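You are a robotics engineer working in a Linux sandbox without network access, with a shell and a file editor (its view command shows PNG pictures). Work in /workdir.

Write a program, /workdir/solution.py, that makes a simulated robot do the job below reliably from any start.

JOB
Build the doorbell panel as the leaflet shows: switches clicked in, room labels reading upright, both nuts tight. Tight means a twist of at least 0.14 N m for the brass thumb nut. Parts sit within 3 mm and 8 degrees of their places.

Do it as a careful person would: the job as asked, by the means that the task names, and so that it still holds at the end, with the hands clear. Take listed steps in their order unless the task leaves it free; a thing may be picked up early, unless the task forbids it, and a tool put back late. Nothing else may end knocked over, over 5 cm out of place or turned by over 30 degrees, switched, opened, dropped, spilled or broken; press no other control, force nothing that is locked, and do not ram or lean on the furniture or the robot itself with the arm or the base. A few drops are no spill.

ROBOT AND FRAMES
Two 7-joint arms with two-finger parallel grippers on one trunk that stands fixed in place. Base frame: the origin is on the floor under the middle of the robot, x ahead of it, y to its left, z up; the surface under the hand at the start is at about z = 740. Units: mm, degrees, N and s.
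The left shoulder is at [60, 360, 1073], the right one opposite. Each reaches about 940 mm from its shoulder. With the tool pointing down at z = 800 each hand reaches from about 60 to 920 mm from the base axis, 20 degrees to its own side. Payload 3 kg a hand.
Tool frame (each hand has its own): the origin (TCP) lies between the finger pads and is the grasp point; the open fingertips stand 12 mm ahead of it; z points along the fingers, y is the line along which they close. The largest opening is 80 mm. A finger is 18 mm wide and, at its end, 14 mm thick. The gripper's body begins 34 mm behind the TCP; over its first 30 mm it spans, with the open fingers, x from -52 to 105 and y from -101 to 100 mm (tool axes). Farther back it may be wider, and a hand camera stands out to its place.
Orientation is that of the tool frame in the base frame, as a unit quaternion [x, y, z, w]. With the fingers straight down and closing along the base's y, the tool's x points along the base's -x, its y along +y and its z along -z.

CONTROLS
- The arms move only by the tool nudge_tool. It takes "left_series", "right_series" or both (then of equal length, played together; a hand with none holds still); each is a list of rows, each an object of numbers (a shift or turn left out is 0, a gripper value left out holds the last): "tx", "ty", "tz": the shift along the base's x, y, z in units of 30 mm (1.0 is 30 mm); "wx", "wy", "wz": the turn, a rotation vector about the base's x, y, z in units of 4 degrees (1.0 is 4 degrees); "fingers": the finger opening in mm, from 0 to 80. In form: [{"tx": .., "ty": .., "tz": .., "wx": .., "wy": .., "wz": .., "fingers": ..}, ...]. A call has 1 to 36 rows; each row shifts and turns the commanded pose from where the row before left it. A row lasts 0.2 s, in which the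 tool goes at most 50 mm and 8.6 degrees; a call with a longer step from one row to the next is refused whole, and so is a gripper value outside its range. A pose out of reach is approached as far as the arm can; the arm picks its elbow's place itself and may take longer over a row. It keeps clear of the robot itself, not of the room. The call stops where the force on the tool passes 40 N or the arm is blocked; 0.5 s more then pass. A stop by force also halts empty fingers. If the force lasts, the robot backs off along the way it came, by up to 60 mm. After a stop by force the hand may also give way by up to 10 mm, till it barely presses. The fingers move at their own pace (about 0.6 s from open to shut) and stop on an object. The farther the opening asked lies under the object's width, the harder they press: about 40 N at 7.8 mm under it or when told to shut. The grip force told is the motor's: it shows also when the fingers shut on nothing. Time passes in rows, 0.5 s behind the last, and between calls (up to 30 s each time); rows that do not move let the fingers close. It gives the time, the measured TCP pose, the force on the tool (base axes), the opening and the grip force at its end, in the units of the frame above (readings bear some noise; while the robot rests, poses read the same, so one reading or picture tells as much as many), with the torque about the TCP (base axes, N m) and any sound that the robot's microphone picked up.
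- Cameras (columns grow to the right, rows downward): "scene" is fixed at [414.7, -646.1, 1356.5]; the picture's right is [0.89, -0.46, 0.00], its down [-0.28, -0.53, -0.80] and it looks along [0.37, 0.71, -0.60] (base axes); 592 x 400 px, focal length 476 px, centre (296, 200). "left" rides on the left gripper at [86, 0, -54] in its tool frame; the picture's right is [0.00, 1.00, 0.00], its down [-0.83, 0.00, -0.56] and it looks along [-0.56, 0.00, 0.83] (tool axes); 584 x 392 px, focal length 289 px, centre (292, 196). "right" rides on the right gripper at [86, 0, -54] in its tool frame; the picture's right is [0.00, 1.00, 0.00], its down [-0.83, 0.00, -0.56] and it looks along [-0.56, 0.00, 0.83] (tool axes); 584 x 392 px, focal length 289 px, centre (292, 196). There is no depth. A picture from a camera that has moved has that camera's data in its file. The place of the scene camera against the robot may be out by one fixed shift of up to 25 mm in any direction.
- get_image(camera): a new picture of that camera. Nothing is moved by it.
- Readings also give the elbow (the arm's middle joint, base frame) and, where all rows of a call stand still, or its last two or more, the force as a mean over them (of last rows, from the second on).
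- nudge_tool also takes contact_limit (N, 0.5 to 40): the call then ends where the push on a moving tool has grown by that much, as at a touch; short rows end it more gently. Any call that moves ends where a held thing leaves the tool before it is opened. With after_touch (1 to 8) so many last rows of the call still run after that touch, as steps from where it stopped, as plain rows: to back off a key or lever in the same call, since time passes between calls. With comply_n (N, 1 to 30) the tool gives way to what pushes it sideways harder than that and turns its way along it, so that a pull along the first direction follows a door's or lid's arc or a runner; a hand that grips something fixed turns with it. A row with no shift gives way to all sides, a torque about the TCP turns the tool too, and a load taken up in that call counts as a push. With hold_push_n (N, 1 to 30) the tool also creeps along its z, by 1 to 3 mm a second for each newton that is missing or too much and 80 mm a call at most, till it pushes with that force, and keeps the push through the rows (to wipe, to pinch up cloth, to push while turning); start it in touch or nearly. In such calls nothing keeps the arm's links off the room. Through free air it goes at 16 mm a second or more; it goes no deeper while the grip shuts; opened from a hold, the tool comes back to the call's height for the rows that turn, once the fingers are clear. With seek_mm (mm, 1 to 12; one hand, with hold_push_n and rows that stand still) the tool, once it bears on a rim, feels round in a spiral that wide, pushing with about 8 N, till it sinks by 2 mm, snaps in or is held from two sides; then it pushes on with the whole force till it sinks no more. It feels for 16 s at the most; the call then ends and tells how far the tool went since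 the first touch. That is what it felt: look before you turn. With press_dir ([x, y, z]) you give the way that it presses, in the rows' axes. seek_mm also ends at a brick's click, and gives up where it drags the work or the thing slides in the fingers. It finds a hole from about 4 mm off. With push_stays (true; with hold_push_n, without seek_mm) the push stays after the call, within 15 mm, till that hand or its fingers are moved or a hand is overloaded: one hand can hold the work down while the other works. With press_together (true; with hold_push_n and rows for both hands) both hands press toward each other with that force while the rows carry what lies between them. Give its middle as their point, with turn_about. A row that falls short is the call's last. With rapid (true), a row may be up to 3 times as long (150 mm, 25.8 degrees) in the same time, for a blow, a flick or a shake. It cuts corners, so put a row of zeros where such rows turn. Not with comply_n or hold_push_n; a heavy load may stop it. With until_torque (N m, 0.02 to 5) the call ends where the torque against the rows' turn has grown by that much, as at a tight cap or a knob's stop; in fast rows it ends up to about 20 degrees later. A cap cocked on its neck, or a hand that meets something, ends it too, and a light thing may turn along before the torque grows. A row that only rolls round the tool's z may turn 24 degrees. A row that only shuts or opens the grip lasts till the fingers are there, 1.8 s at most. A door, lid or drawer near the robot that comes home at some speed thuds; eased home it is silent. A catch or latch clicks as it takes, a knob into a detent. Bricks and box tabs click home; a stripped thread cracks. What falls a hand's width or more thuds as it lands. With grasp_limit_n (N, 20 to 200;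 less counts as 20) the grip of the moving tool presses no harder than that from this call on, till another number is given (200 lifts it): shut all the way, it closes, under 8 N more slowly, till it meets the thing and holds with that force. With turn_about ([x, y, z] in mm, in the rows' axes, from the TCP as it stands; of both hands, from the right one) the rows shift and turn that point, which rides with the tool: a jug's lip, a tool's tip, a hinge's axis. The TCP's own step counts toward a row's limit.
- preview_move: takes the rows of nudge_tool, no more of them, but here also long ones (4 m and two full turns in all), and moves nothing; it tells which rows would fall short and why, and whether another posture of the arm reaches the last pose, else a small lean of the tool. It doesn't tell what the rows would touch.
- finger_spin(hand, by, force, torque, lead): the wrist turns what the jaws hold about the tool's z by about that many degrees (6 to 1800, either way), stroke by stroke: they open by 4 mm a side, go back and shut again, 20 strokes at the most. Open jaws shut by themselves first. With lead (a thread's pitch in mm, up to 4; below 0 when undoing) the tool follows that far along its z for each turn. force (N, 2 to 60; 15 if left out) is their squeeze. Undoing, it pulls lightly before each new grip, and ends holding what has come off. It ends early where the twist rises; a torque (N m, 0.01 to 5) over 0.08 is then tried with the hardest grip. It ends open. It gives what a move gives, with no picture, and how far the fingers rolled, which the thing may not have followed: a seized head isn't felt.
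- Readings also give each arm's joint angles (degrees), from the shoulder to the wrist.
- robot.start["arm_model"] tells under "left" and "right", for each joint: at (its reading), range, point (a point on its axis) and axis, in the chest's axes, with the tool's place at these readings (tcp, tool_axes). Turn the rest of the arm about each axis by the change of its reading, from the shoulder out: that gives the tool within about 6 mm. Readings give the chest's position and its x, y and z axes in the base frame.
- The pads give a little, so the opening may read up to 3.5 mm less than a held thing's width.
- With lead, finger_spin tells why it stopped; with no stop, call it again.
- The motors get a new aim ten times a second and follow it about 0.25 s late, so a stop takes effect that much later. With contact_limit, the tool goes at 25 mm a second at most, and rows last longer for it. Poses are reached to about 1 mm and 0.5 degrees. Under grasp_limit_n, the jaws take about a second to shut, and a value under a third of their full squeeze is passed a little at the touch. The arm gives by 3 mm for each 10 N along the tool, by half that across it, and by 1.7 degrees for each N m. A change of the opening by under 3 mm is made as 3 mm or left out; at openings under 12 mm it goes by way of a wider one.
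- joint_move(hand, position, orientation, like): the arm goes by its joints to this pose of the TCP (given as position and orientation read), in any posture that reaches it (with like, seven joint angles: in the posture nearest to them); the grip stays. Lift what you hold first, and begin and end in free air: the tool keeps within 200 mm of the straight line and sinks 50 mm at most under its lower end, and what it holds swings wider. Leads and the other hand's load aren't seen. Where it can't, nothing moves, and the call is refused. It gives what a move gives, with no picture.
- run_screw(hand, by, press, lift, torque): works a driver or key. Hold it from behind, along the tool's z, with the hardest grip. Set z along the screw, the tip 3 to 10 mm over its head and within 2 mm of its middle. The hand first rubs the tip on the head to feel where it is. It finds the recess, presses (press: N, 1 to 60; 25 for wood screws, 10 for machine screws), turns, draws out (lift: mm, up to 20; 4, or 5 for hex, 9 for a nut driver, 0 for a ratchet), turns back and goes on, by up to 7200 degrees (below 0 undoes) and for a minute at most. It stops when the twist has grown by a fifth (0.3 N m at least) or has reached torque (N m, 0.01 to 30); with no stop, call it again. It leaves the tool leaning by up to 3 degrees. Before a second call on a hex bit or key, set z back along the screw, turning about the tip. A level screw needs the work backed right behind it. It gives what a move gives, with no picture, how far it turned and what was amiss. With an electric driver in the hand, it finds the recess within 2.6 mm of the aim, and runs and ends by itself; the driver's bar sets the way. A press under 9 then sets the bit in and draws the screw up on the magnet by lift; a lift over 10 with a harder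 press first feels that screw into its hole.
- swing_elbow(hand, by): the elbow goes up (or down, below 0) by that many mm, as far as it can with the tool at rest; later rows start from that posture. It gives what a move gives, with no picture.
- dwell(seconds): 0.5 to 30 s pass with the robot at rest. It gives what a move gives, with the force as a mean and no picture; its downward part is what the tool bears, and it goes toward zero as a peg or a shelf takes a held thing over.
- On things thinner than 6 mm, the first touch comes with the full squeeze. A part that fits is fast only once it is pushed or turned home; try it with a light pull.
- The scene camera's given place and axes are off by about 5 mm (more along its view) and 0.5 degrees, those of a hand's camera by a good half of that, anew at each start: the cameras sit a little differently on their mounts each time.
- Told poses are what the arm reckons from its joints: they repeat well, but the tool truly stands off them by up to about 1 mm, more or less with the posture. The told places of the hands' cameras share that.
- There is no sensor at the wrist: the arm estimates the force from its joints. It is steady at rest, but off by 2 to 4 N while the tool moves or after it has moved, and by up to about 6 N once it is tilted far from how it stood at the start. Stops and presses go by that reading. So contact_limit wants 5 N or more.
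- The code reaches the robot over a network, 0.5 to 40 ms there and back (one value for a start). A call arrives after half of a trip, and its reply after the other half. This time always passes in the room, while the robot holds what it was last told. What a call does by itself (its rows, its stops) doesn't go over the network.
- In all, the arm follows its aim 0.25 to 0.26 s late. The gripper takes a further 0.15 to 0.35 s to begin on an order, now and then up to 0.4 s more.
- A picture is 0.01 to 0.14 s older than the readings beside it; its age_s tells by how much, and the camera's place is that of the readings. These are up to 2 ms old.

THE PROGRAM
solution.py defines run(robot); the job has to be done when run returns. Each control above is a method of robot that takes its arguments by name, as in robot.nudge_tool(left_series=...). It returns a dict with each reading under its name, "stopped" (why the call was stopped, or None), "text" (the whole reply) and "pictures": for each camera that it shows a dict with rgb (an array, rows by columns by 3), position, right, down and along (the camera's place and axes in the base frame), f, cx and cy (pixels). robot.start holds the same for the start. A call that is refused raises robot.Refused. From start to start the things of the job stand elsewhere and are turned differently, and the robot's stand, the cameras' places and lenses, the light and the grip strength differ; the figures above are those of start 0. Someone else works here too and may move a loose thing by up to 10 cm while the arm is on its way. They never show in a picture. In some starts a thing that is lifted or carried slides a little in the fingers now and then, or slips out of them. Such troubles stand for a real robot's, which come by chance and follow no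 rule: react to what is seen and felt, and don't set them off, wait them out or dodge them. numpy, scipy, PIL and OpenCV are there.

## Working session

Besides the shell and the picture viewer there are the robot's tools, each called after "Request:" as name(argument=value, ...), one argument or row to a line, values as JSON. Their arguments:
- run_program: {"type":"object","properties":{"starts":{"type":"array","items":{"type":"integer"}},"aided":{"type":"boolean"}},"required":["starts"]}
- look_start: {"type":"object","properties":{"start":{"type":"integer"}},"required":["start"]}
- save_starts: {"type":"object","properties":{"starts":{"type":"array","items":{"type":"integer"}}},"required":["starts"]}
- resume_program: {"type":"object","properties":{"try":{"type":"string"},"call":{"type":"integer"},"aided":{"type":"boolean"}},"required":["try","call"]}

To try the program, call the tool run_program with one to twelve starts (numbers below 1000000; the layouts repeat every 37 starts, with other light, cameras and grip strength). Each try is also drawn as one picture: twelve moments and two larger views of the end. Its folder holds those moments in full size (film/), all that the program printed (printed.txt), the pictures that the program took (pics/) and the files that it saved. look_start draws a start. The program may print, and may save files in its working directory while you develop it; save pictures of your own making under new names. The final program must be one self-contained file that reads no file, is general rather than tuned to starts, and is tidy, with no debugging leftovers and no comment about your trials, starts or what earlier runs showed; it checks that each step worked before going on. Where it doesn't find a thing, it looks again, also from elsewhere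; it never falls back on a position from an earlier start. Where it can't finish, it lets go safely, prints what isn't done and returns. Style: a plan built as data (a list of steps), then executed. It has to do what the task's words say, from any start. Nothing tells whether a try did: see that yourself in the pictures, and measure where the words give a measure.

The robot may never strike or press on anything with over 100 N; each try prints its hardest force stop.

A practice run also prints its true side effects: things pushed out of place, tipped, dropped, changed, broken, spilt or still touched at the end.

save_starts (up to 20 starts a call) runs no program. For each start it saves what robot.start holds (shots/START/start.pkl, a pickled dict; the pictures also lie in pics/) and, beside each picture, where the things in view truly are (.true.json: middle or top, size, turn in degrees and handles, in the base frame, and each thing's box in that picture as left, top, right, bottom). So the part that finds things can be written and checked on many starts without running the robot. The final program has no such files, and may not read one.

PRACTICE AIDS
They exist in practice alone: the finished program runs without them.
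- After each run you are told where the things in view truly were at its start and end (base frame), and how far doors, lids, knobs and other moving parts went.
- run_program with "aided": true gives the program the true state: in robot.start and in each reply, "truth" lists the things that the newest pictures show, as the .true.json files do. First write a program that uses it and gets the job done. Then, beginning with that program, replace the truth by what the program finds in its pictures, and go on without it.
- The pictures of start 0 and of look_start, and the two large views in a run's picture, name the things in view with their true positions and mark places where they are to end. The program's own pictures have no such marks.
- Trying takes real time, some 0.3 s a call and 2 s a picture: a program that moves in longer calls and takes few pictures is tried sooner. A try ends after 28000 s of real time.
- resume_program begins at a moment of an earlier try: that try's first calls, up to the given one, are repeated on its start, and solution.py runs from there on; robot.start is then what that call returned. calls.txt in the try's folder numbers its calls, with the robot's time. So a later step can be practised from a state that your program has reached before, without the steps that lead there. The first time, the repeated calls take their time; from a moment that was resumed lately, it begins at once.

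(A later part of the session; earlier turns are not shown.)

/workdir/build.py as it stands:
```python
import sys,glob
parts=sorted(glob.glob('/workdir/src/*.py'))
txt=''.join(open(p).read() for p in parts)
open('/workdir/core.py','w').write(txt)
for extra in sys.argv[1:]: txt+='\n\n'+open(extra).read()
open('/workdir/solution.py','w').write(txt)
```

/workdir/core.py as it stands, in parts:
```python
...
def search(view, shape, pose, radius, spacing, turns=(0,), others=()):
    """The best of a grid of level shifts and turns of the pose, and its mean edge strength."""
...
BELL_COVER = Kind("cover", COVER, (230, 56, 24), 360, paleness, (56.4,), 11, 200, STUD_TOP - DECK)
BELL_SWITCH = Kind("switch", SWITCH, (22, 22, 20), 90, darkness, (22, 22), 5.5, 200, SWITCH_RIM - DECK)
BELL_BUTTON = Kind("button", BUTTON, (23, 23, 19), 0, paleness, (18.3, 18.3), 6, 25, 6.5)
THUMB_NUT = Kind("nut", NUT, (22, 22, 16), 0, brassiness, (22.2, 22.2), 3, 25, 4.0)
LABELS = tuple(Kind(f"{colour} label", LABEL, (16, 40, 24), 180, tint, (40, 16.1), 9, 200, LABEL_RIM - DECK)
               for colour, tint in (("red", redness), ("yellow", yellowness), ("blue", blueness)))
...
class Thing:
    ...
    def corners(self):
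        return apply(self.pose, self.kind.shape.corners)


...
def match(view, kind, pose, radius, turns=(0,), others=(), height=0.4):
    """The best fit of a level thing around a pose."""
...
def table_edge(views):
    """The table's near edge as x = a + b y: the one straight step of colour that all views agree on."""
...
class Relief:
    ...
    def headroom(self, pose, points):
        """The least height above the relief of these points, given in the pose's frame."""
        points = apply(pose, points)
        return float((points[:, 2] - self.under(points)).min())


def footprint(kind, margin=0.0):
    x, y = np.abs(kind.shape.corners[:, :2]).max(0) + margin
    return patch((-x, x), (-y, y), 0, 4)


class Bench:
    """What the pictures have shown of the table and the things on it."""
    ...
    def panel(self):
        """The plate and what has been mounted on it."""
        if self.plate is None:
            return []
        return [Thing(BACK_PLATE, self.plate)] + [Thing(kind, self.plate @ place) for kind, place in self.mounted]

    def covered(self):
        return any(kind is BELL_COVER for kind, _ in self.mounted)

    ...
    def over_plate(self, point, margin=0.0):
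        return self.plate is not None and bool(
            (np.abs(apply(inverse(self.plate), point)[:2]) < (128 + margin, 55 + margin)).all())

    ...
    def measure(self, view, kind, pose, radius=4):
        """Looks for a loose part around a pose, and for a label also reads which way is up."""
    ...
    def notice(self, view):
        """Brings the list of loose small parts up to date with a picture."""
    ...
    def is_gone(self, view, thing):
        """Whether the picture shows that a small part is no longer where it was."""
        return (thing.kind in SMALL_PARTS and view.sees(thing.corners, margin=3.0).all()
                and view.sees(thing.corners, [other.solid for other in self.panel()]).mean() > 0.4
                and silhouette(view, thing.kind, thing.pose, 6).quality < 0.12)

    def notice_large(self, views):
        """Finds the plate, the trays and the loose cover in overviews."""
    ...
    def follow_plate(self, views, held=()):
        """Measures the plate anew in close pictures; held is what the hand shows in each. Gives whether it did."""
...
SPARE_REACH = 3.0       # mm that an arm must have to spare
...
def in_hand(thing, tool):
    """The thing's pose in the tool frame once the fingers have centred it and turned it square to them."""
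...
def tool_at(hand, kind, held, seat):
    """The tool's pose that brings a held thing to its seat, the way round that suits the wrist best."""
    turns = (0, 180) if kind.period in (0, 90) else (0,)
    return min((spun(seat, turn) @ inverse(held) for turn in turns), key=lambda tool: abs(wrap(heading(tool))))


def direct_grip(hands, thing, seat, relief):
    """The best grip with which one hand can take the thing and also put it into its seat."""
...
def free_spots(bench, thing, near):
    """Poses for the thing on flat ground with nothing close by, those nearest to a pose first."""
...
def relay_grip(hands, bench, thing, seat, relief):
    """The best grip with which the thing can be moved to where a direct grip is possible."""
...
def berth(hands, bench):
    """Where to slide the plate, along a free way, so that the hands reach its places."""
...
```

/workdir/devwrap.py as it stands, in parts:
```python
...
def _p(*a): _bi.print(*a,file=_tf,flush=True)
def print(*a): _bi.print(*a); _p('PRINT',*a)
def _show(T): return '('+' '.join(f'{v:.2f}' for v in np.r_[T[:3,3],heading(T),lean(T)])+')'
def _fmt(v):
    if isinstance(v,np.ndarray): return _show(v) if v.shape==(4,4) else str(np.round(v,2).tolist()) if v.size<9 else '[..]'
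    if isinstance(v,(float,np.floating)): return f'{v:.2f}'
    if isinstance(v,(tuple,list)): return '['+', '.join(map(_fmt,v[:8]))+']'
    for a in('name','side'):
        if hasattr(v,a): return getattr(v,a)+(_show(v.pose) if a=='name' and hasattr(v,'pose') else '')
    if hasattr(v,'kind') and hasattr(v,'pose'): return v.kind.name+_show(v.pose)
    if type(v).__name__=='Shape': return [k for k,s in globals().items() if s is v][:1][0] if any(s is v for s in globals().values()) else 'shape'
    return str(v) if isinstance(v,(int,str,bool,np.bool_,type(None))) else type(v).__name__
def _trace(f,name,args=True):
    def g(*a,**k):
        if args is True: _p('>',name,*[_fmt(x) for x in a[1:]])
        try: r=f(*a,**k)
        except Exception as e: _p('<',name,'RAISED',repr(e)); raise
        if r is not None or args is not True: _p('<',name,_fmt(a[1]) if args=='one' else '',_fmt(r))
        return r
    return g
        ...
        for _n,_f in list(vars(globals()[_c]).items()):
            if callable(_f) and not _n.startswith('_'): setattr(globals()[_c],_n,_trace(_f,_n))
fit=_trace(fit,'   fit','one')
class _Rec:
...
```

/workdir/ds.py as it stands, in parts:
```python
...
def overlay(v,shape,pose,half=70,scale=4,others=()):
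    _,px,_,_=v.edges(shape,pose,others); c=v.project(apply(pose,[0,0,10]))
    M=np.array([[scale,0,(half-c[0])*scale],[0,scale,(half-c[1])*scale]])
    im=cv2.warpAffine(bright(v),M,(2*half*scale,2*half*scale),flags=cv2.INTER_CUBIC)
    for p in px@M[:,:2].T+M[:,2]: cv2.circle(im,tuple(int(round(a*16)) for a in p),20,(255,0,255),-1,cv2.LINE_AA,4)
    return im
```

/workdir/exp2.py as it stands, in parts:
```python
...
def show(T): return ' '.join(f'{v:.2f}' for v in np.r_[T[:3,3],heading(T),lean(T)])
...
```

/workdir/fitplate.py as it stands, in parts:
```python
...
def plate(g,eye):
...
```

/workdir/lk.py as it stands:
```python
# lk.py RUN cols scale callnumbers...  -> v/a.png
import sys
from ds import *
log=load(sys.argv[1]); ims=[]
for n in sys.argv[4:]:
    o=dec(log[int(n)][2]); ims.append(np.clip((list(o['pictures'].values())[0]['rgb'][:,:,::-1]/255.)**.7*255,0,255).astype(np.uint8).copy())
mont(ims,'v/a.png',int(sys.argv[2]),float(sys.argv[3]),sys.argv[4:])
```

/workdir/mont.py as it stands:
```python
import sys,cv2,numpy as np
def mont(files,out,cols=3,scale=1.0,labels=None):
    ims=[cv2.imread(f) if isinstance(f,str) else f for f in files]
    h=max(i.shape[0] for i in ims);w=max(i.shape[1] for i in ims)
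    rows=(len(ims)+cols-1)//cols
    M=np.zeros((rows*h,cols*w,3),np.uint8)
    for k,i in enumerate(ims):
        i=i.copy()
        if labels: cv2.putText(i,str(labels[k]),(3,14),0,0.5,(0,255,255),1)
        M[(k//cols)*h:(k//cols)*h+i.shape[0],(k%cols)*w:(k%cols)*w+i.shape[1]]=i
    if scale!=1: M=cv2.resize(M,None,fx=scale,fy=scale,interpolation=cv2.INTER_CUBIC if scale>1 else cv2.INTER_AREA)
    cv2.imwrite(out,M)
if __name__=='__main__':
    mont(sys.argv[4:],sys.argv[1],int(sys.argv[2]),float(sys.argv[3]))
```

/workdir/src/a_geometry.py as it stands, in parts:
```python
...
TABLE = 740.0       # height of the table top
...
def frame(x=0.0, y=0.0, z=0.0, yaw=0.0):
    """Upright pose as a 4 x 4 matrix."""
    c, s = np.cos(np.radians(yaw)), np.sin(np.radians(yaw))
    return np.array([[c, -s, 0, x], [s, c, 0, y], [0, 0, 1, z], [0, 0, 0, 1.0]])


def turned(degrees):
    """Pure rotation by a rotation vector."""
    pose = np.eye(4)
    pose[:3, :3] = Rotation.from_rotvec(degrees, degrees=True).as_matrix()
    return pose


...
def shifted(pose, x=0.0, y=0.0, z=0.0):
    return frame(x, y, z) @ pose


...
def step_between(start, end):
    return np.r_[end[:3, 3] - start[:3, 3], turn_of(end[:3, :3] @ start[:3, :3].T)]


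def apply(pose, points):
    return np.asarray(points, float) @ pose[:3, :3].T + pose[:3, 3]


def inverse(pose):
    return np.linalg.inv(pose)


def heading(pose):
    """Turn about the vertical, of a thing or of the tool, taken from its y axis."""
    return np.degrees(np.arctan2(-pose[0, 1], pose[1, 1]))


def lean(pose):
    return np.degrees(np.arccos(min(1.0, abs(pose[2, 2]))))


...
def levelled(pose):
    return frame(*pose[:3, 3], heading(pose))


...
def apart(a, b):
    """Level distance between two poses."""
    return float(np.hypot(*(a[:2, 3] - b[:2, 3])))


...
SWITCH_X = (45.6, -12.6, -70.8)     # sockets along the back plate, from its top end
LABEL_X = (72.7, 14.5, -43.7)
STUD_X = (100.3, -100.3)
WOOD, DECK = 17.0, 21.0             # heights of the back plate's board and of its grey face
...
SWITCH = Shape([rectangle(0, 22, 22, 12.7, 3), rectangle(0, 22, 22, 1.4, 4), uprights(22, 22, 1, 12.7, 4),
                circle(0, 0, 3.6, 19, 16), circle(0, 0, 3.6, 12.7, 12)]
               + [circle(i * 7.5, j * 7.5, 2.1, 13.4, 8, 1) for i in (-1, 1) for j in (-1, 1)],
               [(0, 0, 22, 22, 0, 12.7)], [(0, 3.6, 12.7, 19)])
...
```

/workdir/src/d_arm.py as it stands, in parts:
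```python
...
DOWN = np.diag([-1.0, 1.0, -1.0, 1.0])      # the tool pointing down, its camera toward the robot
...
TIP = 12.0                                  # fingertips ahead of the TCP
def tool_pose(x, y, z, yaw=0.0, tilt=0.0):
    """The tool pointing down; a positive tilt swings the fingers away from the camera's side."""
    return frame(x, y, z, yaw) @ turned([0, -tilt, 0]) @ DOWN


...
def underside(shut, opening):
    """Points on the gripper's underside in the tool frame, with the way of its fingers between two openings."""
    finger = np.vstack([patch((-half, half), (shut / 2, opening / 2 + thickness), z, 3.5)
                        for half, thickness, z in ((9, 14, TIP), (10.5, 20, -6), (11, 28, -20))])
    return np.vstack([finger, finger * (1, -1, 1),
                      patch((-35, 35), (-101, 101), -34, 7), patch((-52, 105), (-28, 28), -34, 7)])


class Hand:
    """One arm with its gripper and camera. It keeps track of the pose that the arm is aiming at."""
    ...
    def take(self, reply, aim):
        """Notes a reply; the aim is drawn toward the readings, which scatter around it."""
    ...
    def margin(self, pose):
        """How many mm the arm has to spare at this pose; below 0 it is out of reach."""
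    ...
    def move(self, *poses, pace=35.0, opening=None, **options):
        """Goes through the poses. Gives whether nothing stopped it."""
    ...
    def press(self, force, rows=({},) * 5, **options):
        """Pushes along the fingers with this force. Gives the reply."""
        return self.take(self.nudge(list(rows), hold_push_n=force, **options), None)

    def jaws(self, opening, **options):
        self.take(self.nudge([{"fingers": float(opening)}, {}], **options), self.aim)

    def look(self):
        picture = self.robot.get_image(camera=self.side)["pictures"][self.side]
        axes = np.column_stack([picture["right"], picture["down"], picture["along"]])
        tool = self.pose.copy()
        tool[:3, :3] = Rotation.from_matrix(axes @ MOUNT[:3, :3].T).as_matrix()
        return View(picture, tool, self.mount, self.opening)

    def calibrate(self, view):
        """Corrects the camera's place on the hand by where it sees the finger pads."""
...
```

```bash
cd /workdir && cat > src/g_skills.py <<'E'


# ---------------------------------------------------------------- skills

SAFE_HEIGHT = 835.0     # an empty hand passes over everything at this height
LOOK_HEIGHT = 818.0
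NUT_TORQUE = 0.21       # N m, half as much again as is asked for
THREAD_PITCH = 1.0
OVERVIEWS = {"left": (595, 170, 1010), "right": (560, -170, 1010)}
CLOSER_VIEWS = [(680, 200, 930), (680, -200, 930), (670, 360, 930), (670, -360, 930), (690, 20, 930),
                (600, 250, 900), (600, -250, 900), (600, 0, 900), (760, 230, 900), (760, -230, 900)]


class Setback(Exception):
    """A step did not go as it should and may be tried again."""


@dataclass
class Load:
    """A thing in a hand."""
    grip: Grip
    kind: Kind
    held: np.ndarray        # its pose in the tool frame

    @property
    def hand(self):
        return self.grip.hand

    @property
    def thing(self):
        return Thing(self.kind, self.hand.pose @ self.held)


class Builder:
    """Builds the panel with two hands, of which one works at a time."""

    def __init__(self, robot):
        self.robot = robot
        self.hands = [Hand(robot, "left"), Hand(robot, "right")]
        self.bench = Bench()
        self.parked, self.calibrated = set(), set()
        self.load = None
        self.home = None            # where the plate lay before it was drawn near
        self.failed = []            # tool poses of grips that came to nothing

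    # ---- moving and looking

    def _on_side(self, y):
        return self.hands[0 if y > 0 else 1]

    def _go(self, hand, goal, opening=None):
        """Moves an empty hand over the top of everything."""
        poses = [shifted(pose, z=SAFE_HEIGHT - pose[2, 3]) for pose in (hand.aim, goal)
                 if pose[2, 3] < SAFE_HEIGHT - 1]
        if apart(hand.aim, goal) < 12 and np.abs(step_between(hand.aim, goal)[3:]).max() < 10:
            poses = []
        elif hand.aim[2, 3] < SAFE_HEIGHT - 1:
            hand.move(poses.pop(0))
        if not hand.move(*poses, goal, opening=opening) or np.abs(step_between(hand.pose, goal)).max() > 6:
            raise Setback("the arm did not get where it was sent")

    def park(self, hand):
        if hand not in self.parked:
            self._go(hand, tool_pose(480, 400 * hand.outward, 980))
            self.parked.add(hand)

    def travel(self, hand, goal, opening=None):
        for other in self.hands:
            if other is not hand:
                self.park(other)
        self.parked.discard(hand)
        self._go(hand, goal, opening)

    def view_from(self, hand, x, y, z):
        """A picture from well above the table. The first good one also calibrates the camera."""
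        self.travel(hand, tool_pose(x, y, z), 80)
        view = hand.look()
        if hand not in self.calibrated and hand.calibrate(view):
            self.calibrated.add(hand)
            view = hand.look()
        return view

    def look_from_above(self, hand, pose):
        goal = tool_pose(*pose[:2, 3], 860)
        while hand.margin(goal) < 10:
            goal = shifted(goal, x=-10)
        self.travel(hand, goal, 80)
        return hand.look()

    def overview(self, shift=0.0):
        """Looks over the whole table with both hands."""
        views = []
        for hand in sorted(self.hands, key=lambda hand: hand in self.parked):
            x, y, z = OVERVIEWS[hand.side]
            views.append(self.view_from(hand, x - shift, y - shift * hand.outward, z))
        self.bench.notice_large(views)
        return views

    def survey(self):
        bench = self.bench
        for hand in self.hands:
            if hand.calibrate(hand.look()):
                self.calibrated.add(hand)
        for shift in (0, 40, -40, 80):
            views = self.overview(shift)
            bench.edge = bench.edge or table_edge(views)
            if bench.edge and bench.plate is not None and len(bench.trays) == 2:
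                break
        if not bench.edge or bench.plate is None:
            raise Setback("the back plate or the table's edge was not found")
        bench.back = max(thing.corners[:, 0].max() for thing in bench.panel() + bench.trays)
        for view in views:
            bench.notice(view)

    def find(self, kind):
        """A loose part of this kind, one that lies on the plate first. Looks around till it has one."""
        bench = self.bench
        for point in CLOSER_VIEWS + [None]:
            known = [thing for thing in bench.loose if thing.kind is kind]
            if known:
                return min(known, key=lambda thing: apart(thing.pose, bench.plate) - 300 * min(thing.quality, 0.5)
                           - 500 * bench.over_plate(thing.pose[:3, 3], 30))
            if kind is BELL_COVER:
                self.overview(np.random.default_rng(len(self.failed)).uniform(-40, 60))
            elif point:
                bench.notice(self.view_from(self._on_side(point[1]), *point))
        raise Setback(f"no {kind.name} was found")

    def refind_plate(self, hand):
        """Measures the plate from close above, and searches the table for it if it is not where it was."""
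        if not self.bench.follow_plate([self.look_from_above(hand, self.bench.plate)]):
            self.overview()
            if not self.bench.follow_plate([self.look_from_above(hand, self.bench.plate)]):
                raise Setback("the back plate was not found")

    # ---- sliding the plate

    def slide_plate(self, goal):
        """Takes the panel by its nearest label socket, or by the cover there, and slides it to a pose."""
        bench = self.bench
        x = min(LABEL_X, key=lambda x: x * bench.plate[0, 0])
        width, tips = (56.4, DECK + 11) if bench.covered() else (46.6, DECK + 2.5)
        held = frame(x, 0, 0, 0 if bench.plate[0, 0] > 0 else 180) @ tool_pose(0, 0, tips + TIP)
        hand = max(self.hands, key=lambda hand: min(hand.margin(pose @ held) for pose in (bench.plate, goal)))
        before = bench.plate
        self.refind_plate(hand)
        if apart(before, bench.plate) > 20:
            raise Setback("the back plate has been moved")
        tool = frame(*bench.plate[:2, 3], TABLE, heading(bench.plate)) @ held
        while hand.margin(tool) < SPARE_REACH and lean(tool) < 15:
            tool = tool @ turned([0, -2, 0])
        held = inverse(frame(*bench.plate[:2, 3], TABLE, heading(bench.plate))) @ tool
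        end = frame(*goal[:2, 3], TABLE, heading(goal)) @ held
        path = [pose for pose in hand.path(tool, end, 5) if hand.margin(pose) > 0]
        self.travel(hand, shifted(tool, z=25), width + 20)
        if not path or not hand.move(tool, pace=10, contact_limit=8):
            raise Setback("the plate could not be taken")
        hand.jaws(0, grasp_limit_n=30)
        if abs(hand.opening - width) < 4:
            hand.move(path[-1], pace=10)
            bench.plate = levelled(hand.pose @ inverse(held))
        hand.jaws(width + 20)
        self.refind_plate(hand)
        if not path or apart(bench.plate, path[-1] @ inverse(held)) > 12:
            raise Setback("the plate did not follow the hand")

    def draw_plate_near(self):
        start, goal = self.bench.plate, berth(self.hands, self.bench)
        if apart(start, goal) > 12:
            try:
                self.slide_plate(goal)
            except Setback:
                start = None if apart(start, goal) > 0 and self.bench.plate is None else start
                raise
            finally:
                self.home = start if self.home is None else self.home

    def put_plate_back(self):
        if self.home is not None:
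            self.slide_plate(self.home)

    # ---- taking, carrying and setting down

    def choose(self, thing, seat):
        relief = self.bench.relief(2, thing)
        hands = sorted(self.hands, key=lambda hand: hand in self.parked)
        grip = direct_grip(hands, thing, seat, relief) or relay_grip(hands, self.bench, thing, seat, relief)
        if grip is None:
            self.bench.loose.remove(thing)
            raise Setback(f"the {thing.kind.name} cannot be taken where it lies")
        return grip

    def look_at(self, thing, grip):
        """Looks at a loose thing from above its grip. Gives the thing as it is now, or None if it is not there."""
        bench, hand = self.bench, grip.hand
        self.travel(hand, shifted(grip.tool, z=max(LOOK_HEIGHT - grip.tool[2, 3], 45)), min(80, grip.opening + 16))
        view = hand.look()
        bench.loose.remove(thing)
        if thing.kind is BELL_COVER:
            seen = bench.measure(view, BELL_COVER, thing.pose, 8)
            bench.loose += [seen] * (seen.quality > 0.4)
        bench.notice(view)
        return min((other for other in bench.loose if other.kind is thing.kind and apart(other.pose, thing.pose) < 18),
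                   key=lambda other: apart(other.pose, thing.pose), default=None)

    def grasp(self, thing, grip):
        """Closes the fingers on a thing after a last look at it. Gives whether it was still there."""
        bench, hand, kind = self.bench, grip.hand, thing.kind
        self.travel(hand, shifted(grip.tool, z=24), grip.opening)
        view = hand.look()
        seen = match(view, kind, thing.pose, 3, (-2, 0, 2) if kind.period else (0,))
        if seen.quality < 0.25 or apart(seen.pose, thing.pose) > 4:
            if kind is BELL_COVER or bench.is_gone(view, thing):
                bench.loose.remove(thing)
                return False
            seen = thing
        tool = shifted(grip.tool, *(seen.pose - thing.pose)[:2, 3])
        if not hand.move(shifted(tool, z=12), tool, pace=6, contact_limit=8) and hand.pose[2, 3] > tool[2, 3] + 2:
            raise Setback(f"the fingers met something beside the {kind.name}")
        hand.jaws(0, grasp_limit_n=kind.squeeze)
        bench.loose.remove(thing)
        if not -4 < hand.opening - grip.width < 2:
            hand.jaws(grip.opening)
            raise Setback(f"the fingers did not close on the {kind.name}")
        self.load = Load(grip, kind, in_hand(seen, hand.pose))
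        return True

    def check_hold(self):
        """Raises a setback, after looking where it went, if the load has left the fingers."""
        load = self.load
        if load.hand.opening < load.grip.width - 5 or "left the tool" in (load.hand.reply.get("stopped") or ""):
            self.load, fell = None, load.thing.pose
            self.bench.strays.add(load.kind)
            load.hand.move(shifted(load.hand.aim, z=max(5.0, SAFE_HEIGHT - load.hand.aim[2, 3])))
            self.bench.notice(self.look_from_above(load.hand, fell))
            raise Setback(f"the {load.kind.name} slipped out of the fingers")

    def carry(self, goal):
        """Takes the load to a tool pose, no higher than the things on the way ask for."""
        load, hand = self.load, self.load.hand
        relief = self.bench.relief(5)
        points = np.vstack([underside(load.grip.width, load.grip.width), apply(load.held, footprint(load.kind))])
        height = max(pose[2, 3] + max(0.0, 5 - relief.headroom(pose, points)) for pose in hand.path(hand.aim, goal, 5))
        for pose, pace in ((shifted(hand.aim, z=height - hand.aim[2, 3]), 12),
                           (shifted(goal, z=height - goal[2, 3]), 20), (goal, 12)):
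            if np.abs(step_between(hand.aim, pose)).max() > 0.3:
                arrived = hand.move(pose, pace=pace)
                self.check_hold()
                if not arrived:
                    raise Setback(f"the {load.kind.name} met something on its way")

    def inspect_load(self, view):
        """Measures how the load sits in the fingers. Gives whether it sits level."""
        load = self.load
        kind, prior = load.kind, view.tool @ load.held
        twist = 1.0 if kind.period else 0.01
        start, _ = search(view, kind.shape, prior, 2, 1.0)
        seen = judged(view, kind, *fit([view], kind.shape, start, (3, 1, 0.3, 0.01, 0.01, twist), prior=prior))
        load.held = inverse(view.tool) @ seen.pose
        return seen.quality > 0.3

    def let_go(self):
        load, self.load = self.load, None
        load.hand.jaws(load.grip.width + 12)
        load.hand.move(shifted(load.hand.aim, z=32), pace=12)

    def set_down(self, spot):
        load, hand = self.load, self.load.hand
        tool = shifted(load.grip.tool, *(spot[:3, 3] - (load.grip.tool @ load.held)[:3, 3]))
        self.carry(shifted(tool, z=6))
        hand.move(shifted(tool, z=-1), pace=2, contact_limit=5)
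        self.check_hold()
        self.bench.loose.append(Thing(load.kind, frame(*load.thing.pose[:2, 3], spot[2, 3], heading(load.thing.pose))))
        self.let_go()

    def fetch(self, kind, place):
        """Takes a part of this kind in such a way that the hand can bring it to its place."""
        for _ in range(10):
            thing = self.find(kind)
            first = self.choose(thing, self.bench.plate @ place)
            thing = self.look_at(thing, first)
            if thing is None:
                continue
            grip = self.choose(thing, self.bench.plate @ place)
            if grip.hand is first.hand and self.grasp(thing, grip):
                if grip.spot is None:
                    return
                self.set_down(grip.spot)
        raise Setback(f"no {kind.name} could be taken")

    # ---- mounting

    def align(self, place):
        """Brings the load just over its place. Gives the tool's pose at which it will be seated."""
        load, hand, bench = self.load, self.load.hand, self.bench
        above = load.kind.entry + 6

        def seated():
            return tool_at(hand, load.kind, load.held, bench.plate @ place)

        for _ in range(4):
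            views, goal = [], seated()
            for aside in (-60, 60) if load.kind is BELL_COVER else (0,):
                self.carry(shifted(goal @ frame(y=aside), z=above))
                views.append(hand.look())
            if not self.inspect_load(views[-1]):
                raise Setback(f"the {load.kind.name} sits askew in the fingers")
            if not bench.follow_plate(views, [Thing(load.kind, views[0].tool @ load.held)]):
                raise Setback("the back plate is not where it was")
            if np.abs(step_between(goal, seated())).max() < 2.0:
                break
        self.carry(shifted(seated(), z=above - 2))
        return seated()

    def insert(self, seat):
        """Lowers the load into its seat, feeling for the opening if it bears on the rim."""
        hand, kind = self.load.hand, self.load.kind
        hand.move(shifted(seat, z=0.5), pace=3 if kind is BELL_COVER else 2, contact_limit=6)
        self.check_hold()
        if hand.pose[2, 3] > seat[2, 3] + 2.0:
            hand.press(12, seek_mm=2.5)
            self.check_hold()
        if hand.pose[2, 3] > seat[2, 3] + 2.0:
            raise Setback(f"the {kind.name} did not go down into its place")

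    def click_in(self, seat):
        """Presses a switch into its socket till it snaps."""
        hand = self.load.hand
        hand.move(shifted(seat, z=0.5), pace=2, contact_limit=6)
        heard = "snap" in hand.reply["text"]
        for force in (14, 26, 38):
            self.check_hold()
            if not heard:
                on_rim = hand.pose[2, 3] > seat[2, 3] + BELL_SWITCH.entry - 1.3
                heard = "snap" in hand.press(force, **({"seek_mm": 2.5} if on_rim else {}))["text"]
        if not heard and hand.pose[2, 3] > seat[2, 3] + 1.0:
            raise Setback("the switch did not click in")

    def screw_on(self, seat):
        """Starts a nut on its stud and spins it down till it is tight."""
        hand = self.load.hand
        hand.move(shifted(seat, z=6), pace=2, contact_limit=5)
        self.check_hold()
        hand.press(6)
        if hand.pose[2, 3] > seat[2, 3] + 8:
            hand.press(8, seek_mm=2.5)
        self.check_hold()
        if hand.pose[2, 3] > seat[2, 3] + 8:
            raise Setback("the nut did not go onto its stud")
        self.load, rolled, stops = None, 0.0, 0
        while stops < 2:
            reply = hand.take(self.robot.finger_spin(hand=hand.side, by=1800 if not stops else 120, force=15,
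                                                     torque=NUT_TORQUE, lead=THREAD_PITCH), None)
            rolled += abs(reply["fingers rolled"])
            stops = stops + 1 if "torque" in (reply["stopped"] or "") else 0
            if rolled > 5000:
                raise Setback("the nut turns without getting tight")
            left = max(0.0, 6.0 - THREAD_PITCH * rolled / 360)
            hand.move(frame(*seat[:2, 3], seat[2, 3] + left + 0.5, heading(hand.aim)) @ DOWN)
        hand.move(shifted(hand.aim, z=32), pace=12)

    def confirm(self, hand, kind, place):
        """Looks whether the part that was let go sits in its place."""
        bench, view = self.bench, hand.look()
        bench.mounted.append((kind, place))
        bench.follow_plate([view])
        seen = match(view, kind, bench.plate @ place, 2, height=3.0)
        off = step_between(bench.plate @ place, seen.pose)
        if seen.quality < 0.2 or np.abs(off[:3]).max() > 3.5:
            bench.mounted.pop()
            bench.strays.add(kind)
            bench.notice(self.look_from_above(hand, bench.plate @ place))
            raise Setback(f"the {kind.name} is not seen in its place")

    def mount(self, kind, x, height, fasten):
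        place = frame(x, 0, height)
        if self.load is None:
            self.fetch(kind, place)
        hand = self.load.hand
        fasten(self, self.align(place))
        if self.load:
            self.let_go()
        self.confirm(hand, kind, place)

    def recover(self):
        """Puts down whatever is held and lifts the hands off the work."""
        if self.load:
            spot = next(free_spots(self.bench, self.load.thing, self.load.grip.tool))
            self.set_down(spot)

    def withdraw(self):
        for hand in self.hands:
            self.park(hand)
E
cat > src/h_plan.py <<'E'


# ---------------------------------------------------------------- the plan

@dataclass(frozen=True)
class Step:
    name: str
    action: object
    arguments: tuple = ()


PLAN = [
    Step("find the parts", Builder.survey),
    Step("draw the back plate within reach", Builder.draw_plate_near),
    *[Step(f"click in switch {number}", Builder.mount, (BELL_SWITCH, x, DECK, Builder.click_in))
      for number, x in enumerate(SWITCH_X, 1)],
    *[Step(f"set the {kind.name} upright", Builder.mount, (kind, x, DECK, Builder.insert))
      for kind, x in zip(LABELS, LABEL_X)],
    *[Step(f"set button {number}", Builder.mount, (BELL_BUTTON, x, 34.5, Builder.insert))
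      for number, x in enumerate(SWITCH_X, 1)],
    Step("put the cover on", Builder.mount, (BELL_COVER, 0.0, DECK, Builder.insert)),
    *[Step(f"tighten nut {number}", Builder.mount, (THUMB_NUT, x, DECK + 24, Builder.screw_on))
      for number, x in enumerate(STUD_X, 1)],
    Step("slide the panel back to where the plate lay", Builder.put_plate_back),
]
ATTEMPTS = 5


def attempt(robot, action, *arguments):
    """Gives None if the action went through, else what went wrong."""
    try:
        action(*arguments)
    except (Setback, robot.Refused) as trouble:
        return str(trouble)
    return None


def run(robot):
    builder = Builder(robot)
    undone = list(PLAN)
    failures = 0
    while undone and failures < ATTEMPTS:
        step = undone[0]
        trouble = attempt(robot, step.action, builder, *step.arguments)
        if trouble:
            print(f"{step.name}: {trouble}")
            attempt(robot, builder.recover)
            failures += 1
        else:
            undone.pop(0)
            failures = 0
    attempt(robot, builder.withdraw)
    print("Not done: " + "; ".join(step.name for step in undone) if undone else "The doorbell panel is built.")
E
python3 - <<'E'
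p='/workdir/devwrap.py'; s=open(p).read()
s=s.replace("fit=_trace(fit,'   fit','one')","""match=_trace(match,'   match','one') if False else match
for _n in('follow_plate',): setattr(Bench,_n,_trace(getattr(Bench,_n),_n,False))
def _after(f,name,show):
    def g(*a,**k):
        r=f(*a,**k); _p('    ',name,show(a,r)); return r
    return g
Bench.notice=_after(Bench.notice,'notice',lambda a,r:' '.join(f'{t.kind.name[:3]}{np.round(t.pose[:3,3]).astype(int).tolist()}q{t.quality:.2f}' for t in a[0].loose).replace(', ',','))
Bench.follow_plate=_after(Bench.follow_plate,'plate',lambda a,r:_show(a[0].plate))
_j=judged; _last=[None]
def judged(*a,**k): _last[0]=_j(*a,**k); return _last[0]
for _n in('inspect_load','confirm','grasp'): setattr(Builder,_n,_after(getattr(Builder,_n),_n,lambda a,r:f'q{_last[0].quality:.2f} '+_show(_last[0].pose)+(' held'+_show(a[0].load.held) if a[0].load else ' rel'+_show(inverse(a[0].bench.plate)@_last[0].pose))))
PLAN=[Step(s.name,getattr(Builder,s.action.__name__ if s.action.__name__!='g' else s.action.n),s.arguments) for s in PLAN]""")
s=s.replace("    if hasattr(v,'kind') and hasattr(v,'pose'): return v.kind.name+_show(v.pose)","    if hasattr(v,'kind') and hasattr(v,'pose'): return v.kind.name+_show(v.pose)\n    if isinstance(v,Grip): return f'{v.hand.side}{_show(v.tool)} o{v.opening:.0f} c{v.cost:.1f}'+('' if v.spot is None else ' via'+_show(v.spot))")
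open(p,'w').write(s)
E
python3 build.py devwrap.py && python3 -c "import solution"
```

```text
(no output)
```

Request:
run_program(
  starts=[7],
  aided=true,
)

```text
start 7: the program ran to its end; ended at 157 s after 102 calls; force stops 0; side effects: none; picture: runs/014_start7/film.png
truly, at the start (base frame, mm): bell back plate middle [761.0, 35.0, 768.0], turned -85.0 degrees; bell button middle [718.0, 298.0, 753.0], turned 1.0 degrees; red room label middle [746.0, -142.0, 756.0], turned -79.0 degrees; bell button middle [745.0, 220.0, 753.0], turned 90.0 degrees; yellow room label middle [677.0, -156.0, 756.0], turned -79.0 degrees; bell button middle [745.0, 162.0, 753.0], turned 90.0 degrees; blue room label middle [815.0, -129.0, 756.0], turned -79.0 degrees; bell cover middle [762.0, -227.0, 756.0], turned -79.0 degrees; bell switch middle [723.0, 385.0, 750.0], turned 73.0 degrees; bell switch middle [670.0, 220.0, 754.0], turned -90.0 degrees; bell switch middle [670.0, 162.0, 754.0], turned -90.0 degrees; brass thumb nut middle [820.0, 260.0, 752.0], turned 90.0 degrees; brass thumb nut middle [820.0, 180.0, 752.0], turned 90.0 degrees; teal cover tray middle [755.0, -191.0, 746.0], turned -79.0 degrees; teal switch tray middle [745.0, 220.0, 746.0], turned -90.0 degrees
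truly, at the end (base frame, mm): bell back plate middle [654.0, 24.0, 768.0], turned -89.0 degrees; bell button middle [717.0, 300.0, 753.0], turned 1.0 degrees; red room label middle [746.0, -142.0, 756.0], turned -79.0 degrees; bell button middle [744.0, 222.0, 753.0], turned 90.0 degrees; yellow room label middle [677.0, -156.0, 756.0], turned -79.0 degrees; bell button middle [745.0, 165.0, 753.0], turned 90.0 degrees; blue room label middle [815.0, -129.0, 756.0], turned -79.0 degrees; bell cover middle [762.0, -227.0, 756.0], turned -79.0 degrees; bell switch middle [723.0, 385.0, 750.0], turned 73.0 degrees; bell switch middle [669.0, 222.0, 754.0], turned -90.0 degrees; bell switch middle [801.0, 90.0, 750.0], turned -90.0 degrees; brass thumb nut middle [819.0, 263.0, 752.0], turned 90.0 degrees; brass thumb nut middle [820.0, 183.0, 752.0], turned 90.0 degrees; teal switch tray middle [744.0, 222.0, 746.0], turned -90.0 degrees; teal cover tray middle [755.0, -191.0, 746.0], turned -79.0 degrees
click in switch 1: the switch sits askew in the fingers
click in switch 1: the switch sits askew in the fingers
click in switch 1: the switch sits askew in the fingers
click in switch 1: the switch sits askew in the fingers
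click in switch 1: the switch sits askew in the fingers
Not done: click in switch 1; click in switch 2; click in switch 3; set the red label upright; set the yellow label upright; set the blue label upright; set button 1; set button 2; set button 3; put the cover on; tighten nut 1; tighten nut 2; slide the panel back to where the plate lay
```

```bash
cd /workdir && head -90 runs/014_start7/trace.txt | cut -c1-260
```

```text
> survey
   #1 look
   #2 look
> overview 0
> view_from left 595 170 1010
> travel left (595.00 170.00 1010.00 -0.00 0.00) 80
> park right
   #3 t2.4 nudge r [479.2, -399.7, 980.3] F[-3.0, -0.9, 0.2] w79.9 g0.1  
   #4 t3.9 nudge l [595.0, 170.1, 1010.2] F[1.1, 1.0, -1.1] w79.9 g0.0  
   #5 look
< view_from  View
> view_from right 560 -170 1010
> travel right (560.00 -170.00 1010.00 -0.00 0.00) 80
> park left
   #6 t6.1 nudge l [480.1, 399.6, 979.3] F[1.4, -0.9, -2.7] w79.9 g0.0  
   #7 t8.2 nudge r [560.3, -170.0, 1009.8] F[-2.7, -1.6, -1.6] w79.9 g0.1  
   #8 look
< view_from  View
< overview  [View, View]
     notice but[718,296,744]q0.91 but[745,218,744]q0.90 but[745,160,744]q0.81 swi[670,160,744]q0.64 nut[819,178,744]q0.63 red[746,-147,744]q0.62 cov[762,-227,745]q0.62 swi[669,218,744]q0.61 swi[722,382,740]q0.61 nut[819,258,744]q0.59 blu[815,-133,744]q0.52 nut
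     notice but[718,296,744]q0.91 but[745,218,744]q0.90 but[747,167,744]q0.76 yel[679,-155,744]q0.71 cov[762,-227,745]q0.62 swi[669,218,744]q0.61 swi[722,382,740]q0.61 nut[819,258,744]q0.59 blu[818,-129,744]q0.57 red[750,-142,744]q0.56 nut[823,184,744]q0.49 sw
> draw_plate_near
> slide_plate (651.00 23.21 740.00 0.79 0.00)
> refind_plate left
> look_from_above left (760.62 32.40 740.00 4.79 0.00)
> travel left (760.62 32.40 860.00 -0.00 0.00) 80
> park right
   #9 t25.8 nudge r [480.0, -400.8, 979.5] F[-0.6, 0.7, -0.5] w79.9 g0.0  
   #10 t29.9 nudge l [760.4, 33.7, 859.9] F[1.2, 0.0, -1.2] w79.9 g0.1  
   #11 look
< look_from_above  View
< follow_plate  True
     plate (760.07 34.12 739.55 4.86 0.00)
> travel left (716.53 30.41 800.50 4.86 0.00) 66.60
> park right
   #12 t31.9 nudge l [716.3, 30.7, 800.4] F[0.3, 1.0, -0.3] w67.0 g0.0  
   #13 t33.5 nudge l [715.9, 30.1, 775.3] F[0.3, -0.3, -0.4] w67.0 g0.1 {'contact_limit': 8} 
   #14 t35.4 nudge l [715.9, 30.3, 775.3] F[-0.9, 1.6, -0.2] w46.4 g26.7 {'grasp_limit_n': 30} 
   #15 t38.1 nudge l [607.3, 22.3, 774.0] F[0.8, -0.3, -0.9] w46.4 g27.1  
   #16 t39.4 nudge l [606.9, 22.4, 775.4] F[3.5, 0.8, -1.9] w66.2 g0.0  
> refind_plate left
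> look_from_above left (651.07 22.84 738.59 0.80 0.00)
> travel left (651.07 22.84 860.00 -0.00 0.00) 80
> park right
   #17 t40.4 nudge l [606.9, 23.2, 834.9] F[1.6, -1.1, -1.8] w66.2 g0.0  
   #18 t41.3 nudge l [651.0, 22.7, 859.9] F[1.9, -1.4, -0.1] w79.9 g0.1  
   #19 look
< look_from_above  View
< follow_plate  True
     plate (653.23 22.40 739.55 1.00 0.00)
> mount switch 45.60 21.00 function
> fetch switch (45.60 0.00 21.00 0.00 0.00)
> find switch
< find  switch(671.22 165.77 743.96 89.25 0.00)
> choose switch(671.22 165.77 743.96 89.25 0.00) (698.82 23.20 760.55 1.00 0.00)
< choose  left(671.22 165.77 761.46 -0.75 0.00) o44 c0.0
> look_at switch(671.22 165.77 743.96 89.25 0.00) left(671.22 165.77 761.46 -0.75 0.00) o44 c0.0
> travel left (671.22 165.77 818.00 -0.75 0.00) 60
> park right
   #20 t43.2 nudge l [671.6, 165.9, 818.1] F[1.6, 0.7, -0.4] w60.5 g0.1  
   #21 look
     notice but[745,218,744]q0.90 but[718,297,744]q0.79 yel[679,-155,744]q0.71 nut[820,179,744]q0.70 swi[670,161,744]q0.66 but[746,161,744]q0.63 cov[762,-227,745]q0.62 swi[722,382,740]q0.61 nut[819,258,744]q0.59 swi[670,219,744]q0.58 blu[818,-129,744]q0.57 red
< look_at  switch(669.69 161.09 743.98 0.23 0.00)
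> choose switch(669.69 161.09 743.98 0.23 0.00) (698.82 23.20 760.55 1.00 0.00)
< choose  left(669.69 161.09 761.48 0.23 0.00) o44 c0.0
> grasp switch(669.69 161.09 743.98 0.23 0.00) left(669.69 161.09 761.48 0.23 0.00) o44 c0.0
> travel left (669.69 161.09 785.48 0.23 0.00) 44
> park right
   #22 t46.8 nudge l [669.6, 160.9, 785.2] F[3.7, 0.5, -0.4] w43.9 g0.1  
   #23 look
   #24 t48.4 nudge l [669.7, 160.9, 761.0] F[1.3, 1.7, 0.5] w43.9 g0.1 {'contact_limit': 8} 
   #25 t49.7 nudge l [670.1, 160.8, 761.7] F[1.8, -0.8, -1.7] w21.2 g38.9 {'grasp_limit_n': 200} 
< grasp  True
     grasp q0.61 (669.83 161.28 744.08 0.21 0.00) held(0.16 0.00 17.62 0.00 0.34)
> align (45.60 0.00 21.00 0.00 0.00)
> carry (699.08 23.20 787.97 1.00 0.34)
   #26 t50.9 nudge l [670.0, 160.9, 788.9] F[0.6, -0.8, -3.9] w21.2 g39.0  
> check_hold
   #27 t53.0 nudge l [699.4, 24.0, 788.6] F[3.5, -2.5, -0.6] w21.2 g39.3  
> check_hold
   #28 t53.7 nudge l [699.3, 23.5, 787.8] F[-0.1, 1.1, -0.7] w21.2 g39.6  
> check_hold
   #29 look
> inspect_load View
< inspect_load  False
     inspect_load q0.00 (700.73 23.51 770.42 0.86 0.03) held(-1.53 -0.02 17.37 -0.02 0.34)
< align RAISED Setback('the switch sits askew in the fingers')
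< mount RAISED Setback('the switch sits askew in the fingers')
PRINT click in switch 1: the switch sits askew in the fingers
> recover
```

```bash
cd /workdir && python3 lk.py 014_start7 3 0.9 21 23 29
```

```text
(no output)
```

View /workdir/v/a.png

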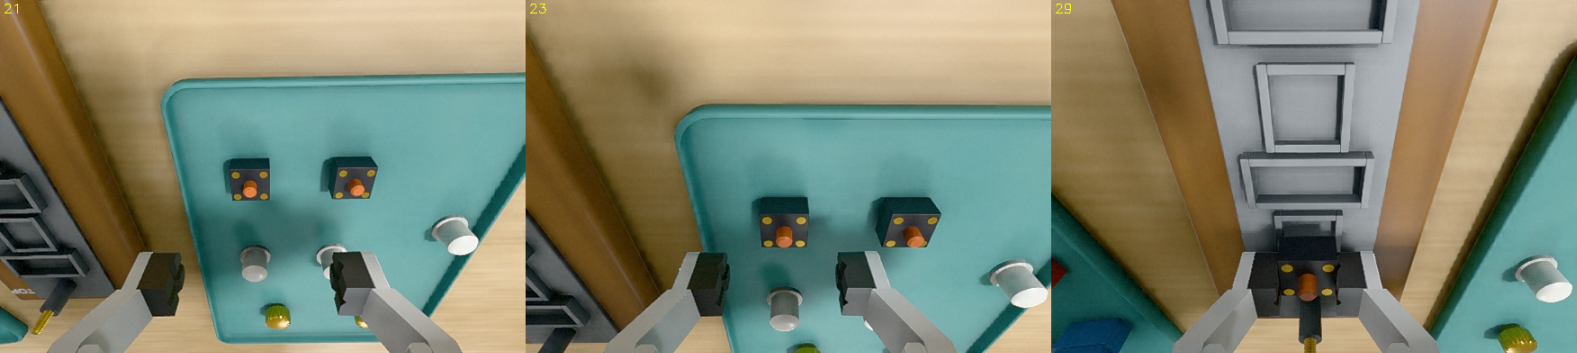

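```bash
cd /workdir && cat > t14.py <<'E'
from ds import *
ims=[]
(_,_,v0,_),(_,_,v,tr)=views('014_start7',(23,29))
s=match(v0,BELL_SWITCH,frame(669.7,161.1,744,0),3,(-2,0,2)); ims.append(overlay(v0,SWITCH,s.pose,45,5)); print(s.pose[:3,3],s.quality)
for h in(.3,3):
    s=match(v0,BELL_SWITCH,frame(669.7,161.1,744,0),3,(-2,0,2),height=h); print(s.pose[:3,3],s.quality)
prior=v.tool@frame(.16,0,17.62)@DOWN
for sp in((3,1,.3),(3,1,3)):
    st,sc=search(v,SWITCH,prior,2,1.0); p,sh=fit([v],SWITCH,st,sp+(.01,.01,1),prior=prior); print((inverse(v.tool)@p)[:3,3],sc,sh); ims.append(overlay(v,SWITCH,p,45,5))
print(v.tool[:3,3],[t for t in tr if 'switch' in t['name']][:3])
mont(ims,'v/a.png',3,1.1)
E
python3 t14.py
```

```text
[669.81981112 161.27572145 744.090377  ] 0.6089026780536332
[669.85121035 161.27481565 744.06115432] 0.6089392779074733
[669.61981126 161.28004203 744.28214202] 0.6118354561980154
[-1.37686787 -0.01874303 17.34879151] 0.782872151087969 0.9113924050632911
[-2.12305064e-03 -9.49379798e-03  1.63874327e+01] 0.782872151087969 0.9759036144578314
[699.3  23.5 787.8] [{'name': 'bell switch', 'centre': [723.0, 385.0, 750.0], 'size': [22.0, 22.0, 20.0], 'yaw': 73.0, 'tilt': 0, 'foot_top_z': [740.0, 760.0]}, {'name': 'bell switch', 'centre': [670.0, 220.0, 754.0], 'size': [22.0, 22.0, 20.0], 'yaw': -90.0, 'tilt': 0, 'foot_top_z': [744.0, 764.0]}, {'name': 'bell switch', 'centre': [700.0, 24.0, 781.0], 'size': [22.0, 22.0, 20.0], 'yaw': -89.0, 'tilt': 0, 'foot_top_z': [771.0, 791.0]}]
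```

View /workdir/v/a.png

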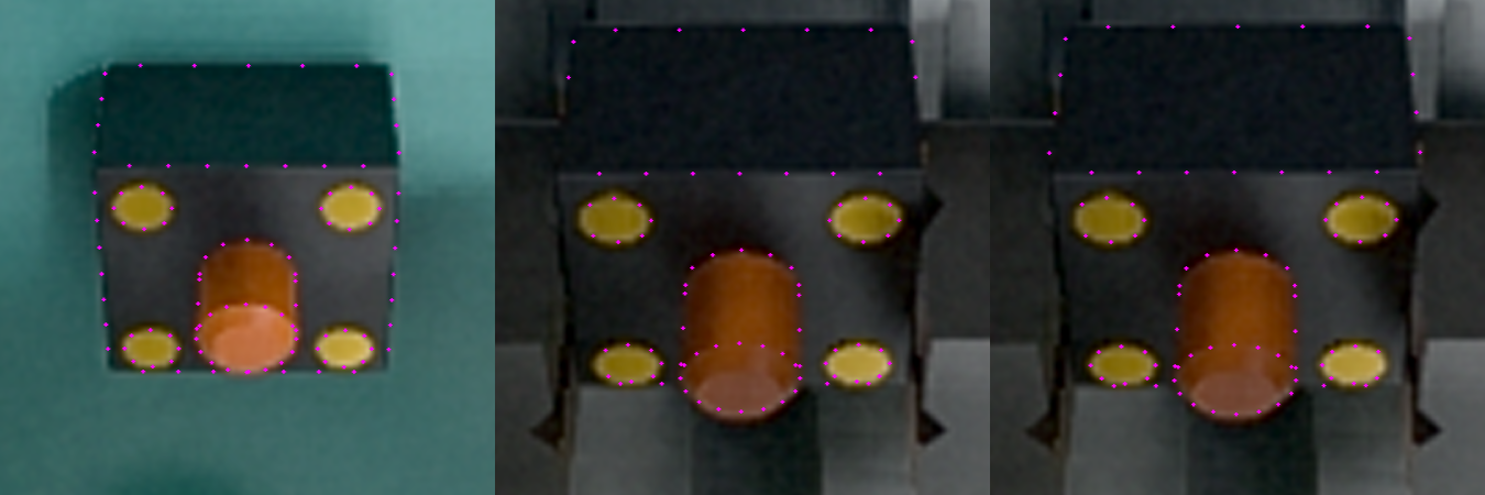

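```bash
cd /workdir && python3 - <<'E'
p='src/g_skills.py'; s=open(p).read()
s=s.replace('''        seen = judged(view, kind, *fit([view], kind.shape, start, (3, 1, 0.3, 0.01, 0.01, twist), prior=prior))
        load.held = inverse(view.tool) @ seen.pose
        return seen.quality > 0.3''','''        pose, share = fit([view], kind.shape, start, (1, 0.5, 1, 0.01, 0.01, twist), prior=prior)
        load.held = inverse(view.tool) @ pose
        return share > 0.5''')
open(p,'w').write(s)
p='devwrap.py'; s=open(p).read()
s=s.replace("_j=judged;","_f=fit; _sh=[0]\ndef fit(*a,**k): r=_f(*a,**k); _sh[0]=r[1]; return r\n_j=judged;").replace("f'q{_last[0].quality:.2f} '","f'q{_last[0].quality:.2f} sh{_sh[0]:.2f} '")
s=s.replace("lambda a,r:_show(a[0].plate))","lambda a,r:_show(a[0].plate)+f' q{_last[0].quality:.2f} sh{_sh[0]:.2f}')")
s=s.replace("if callable(_f) and not _n.startswith('_'):","if callable(_f) and not _n.startswith('_') and _n not in('park','travel','check_hold','carry','find','view_from','look_from_above','fetch'):")
s=s.replace("for _n in('follow_plate',): setattr(Bench,_n,_trace(getattr(Bench,_n),_n,False))\n","")
open(p,'w').write(s)
E
python3 build.py devwrap.py && python3 -c "import solution"
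```

```text
(no output)
```

Request:
run_program(
  starts=[7],
  aided=true,
)

```text
start 7: the program ran to its end; ended at 191 s after 117 calls; force stops 0; side effects: none; picture: runs/015_start7/film.png
truly, at the start (base frame, mm): bell back plate middle [761.0, 35.0, 768.0], turned -85.0 degrees; bell button middle [718.0, 298.0, 753.0], turned 1.0 degrees; red room label middle [746.0, -142.0, 756.0], turned -79.0 degrees; bell button middle [745.0, 220.0, 753.0], turned 90.0 degrees; yellow room label middle [677.0, -156.0, 756.0], turned -79.0 degrees; bell button middle [745.0, 162.0, 753.0], turned 90.0 degrees; blue room label middle [815.0, -129.0, 756.0], turned -79.0 degrees; bell cover middle [762.0, -227.0, 756.0], turned -79.0 degrees; bell switch middle [723.0, 385.0, 750.0], turned 73.0 degrees; bell switch middle [670.0, 220.0, 754.0], turned -90.0 degrees; bell switch middle [670.0, 162.0, 754.0], turned -90.0 degrees; brass thumb nut middle [820.0, 260.0, 752.0], turned 90.0 degrees; brass thumb nut middle [820.0, 180.0, 752.0], turned 90.0 degrees; teal cover tray middle [755.0, -191.0, 746.0], turned -79.0 degrees; teal switch tray middle [745.0, 220.0, 746.0], turned -90.0 degrees
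truly, at the end (base frame, mm): bell back plate middle [659.0, 7.0, 768.0], turned -97.0 degrees; bell button middle [717.0, 299.0, 753.0], turned 1.0 degrees; red room label middle [746.0, -142.0, 756.0], turned -79.0 degrees; bell button middle [745.0, 221.0, 753.0], turned 90.0 degrees; yellow room label middle [677.0, -156.0, 756.0], turned -79.0 degrees; bell button middle [745.0, 163.0, 753.0], turned 90.0 degrees; blue room label middle [815.0, -129.0, 756.0], turned -79.0 degrees; bell cover middle [762.0, -227.0, 756.0], turned -79.0 degrees; bell switch middle [723.0, 385.0, 750.0], turned 73.0 degrees; bell switch middle [669.0, 339.0, 750.0], turned -90.0 degrees; bell switch middle [704.0, 1.0, 771.0], turned -6.0 degrees; brass thumb nut middle [820.0, 262.0, 752.0], turned 90.0 degrees; brass thumb nut middle [820.0, 182.0, 752.0], turned 90.0 degrees; teal switch tray middle [745.0, 221.0, 746.0], turned -90.0 degrees; teal cover tray middle [755.0, -191.0, 746.0], turned -79.0 degrees
click in switch 1: 38 is not a number from 1 to 30
click in switch 1: the switch is not seen in its place
click in switch 1: the back plate is not where it was
click in switch 1: the back plate is not where it was
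click in switch 1: the back plate is not where it was
Not done: click in switch 1; click in switch 2; click in switch 3; set the red label upright; set the yellow label upright; set the blue label upright; set button 1; set button 2; set button 3; put the cover on; tighten nut 1; tighten nut 2; slide the panel back to where the plate lay
```

```bash
cd /workdir; ls runs | tail -2
```

```text
014_start7
015_start7
```

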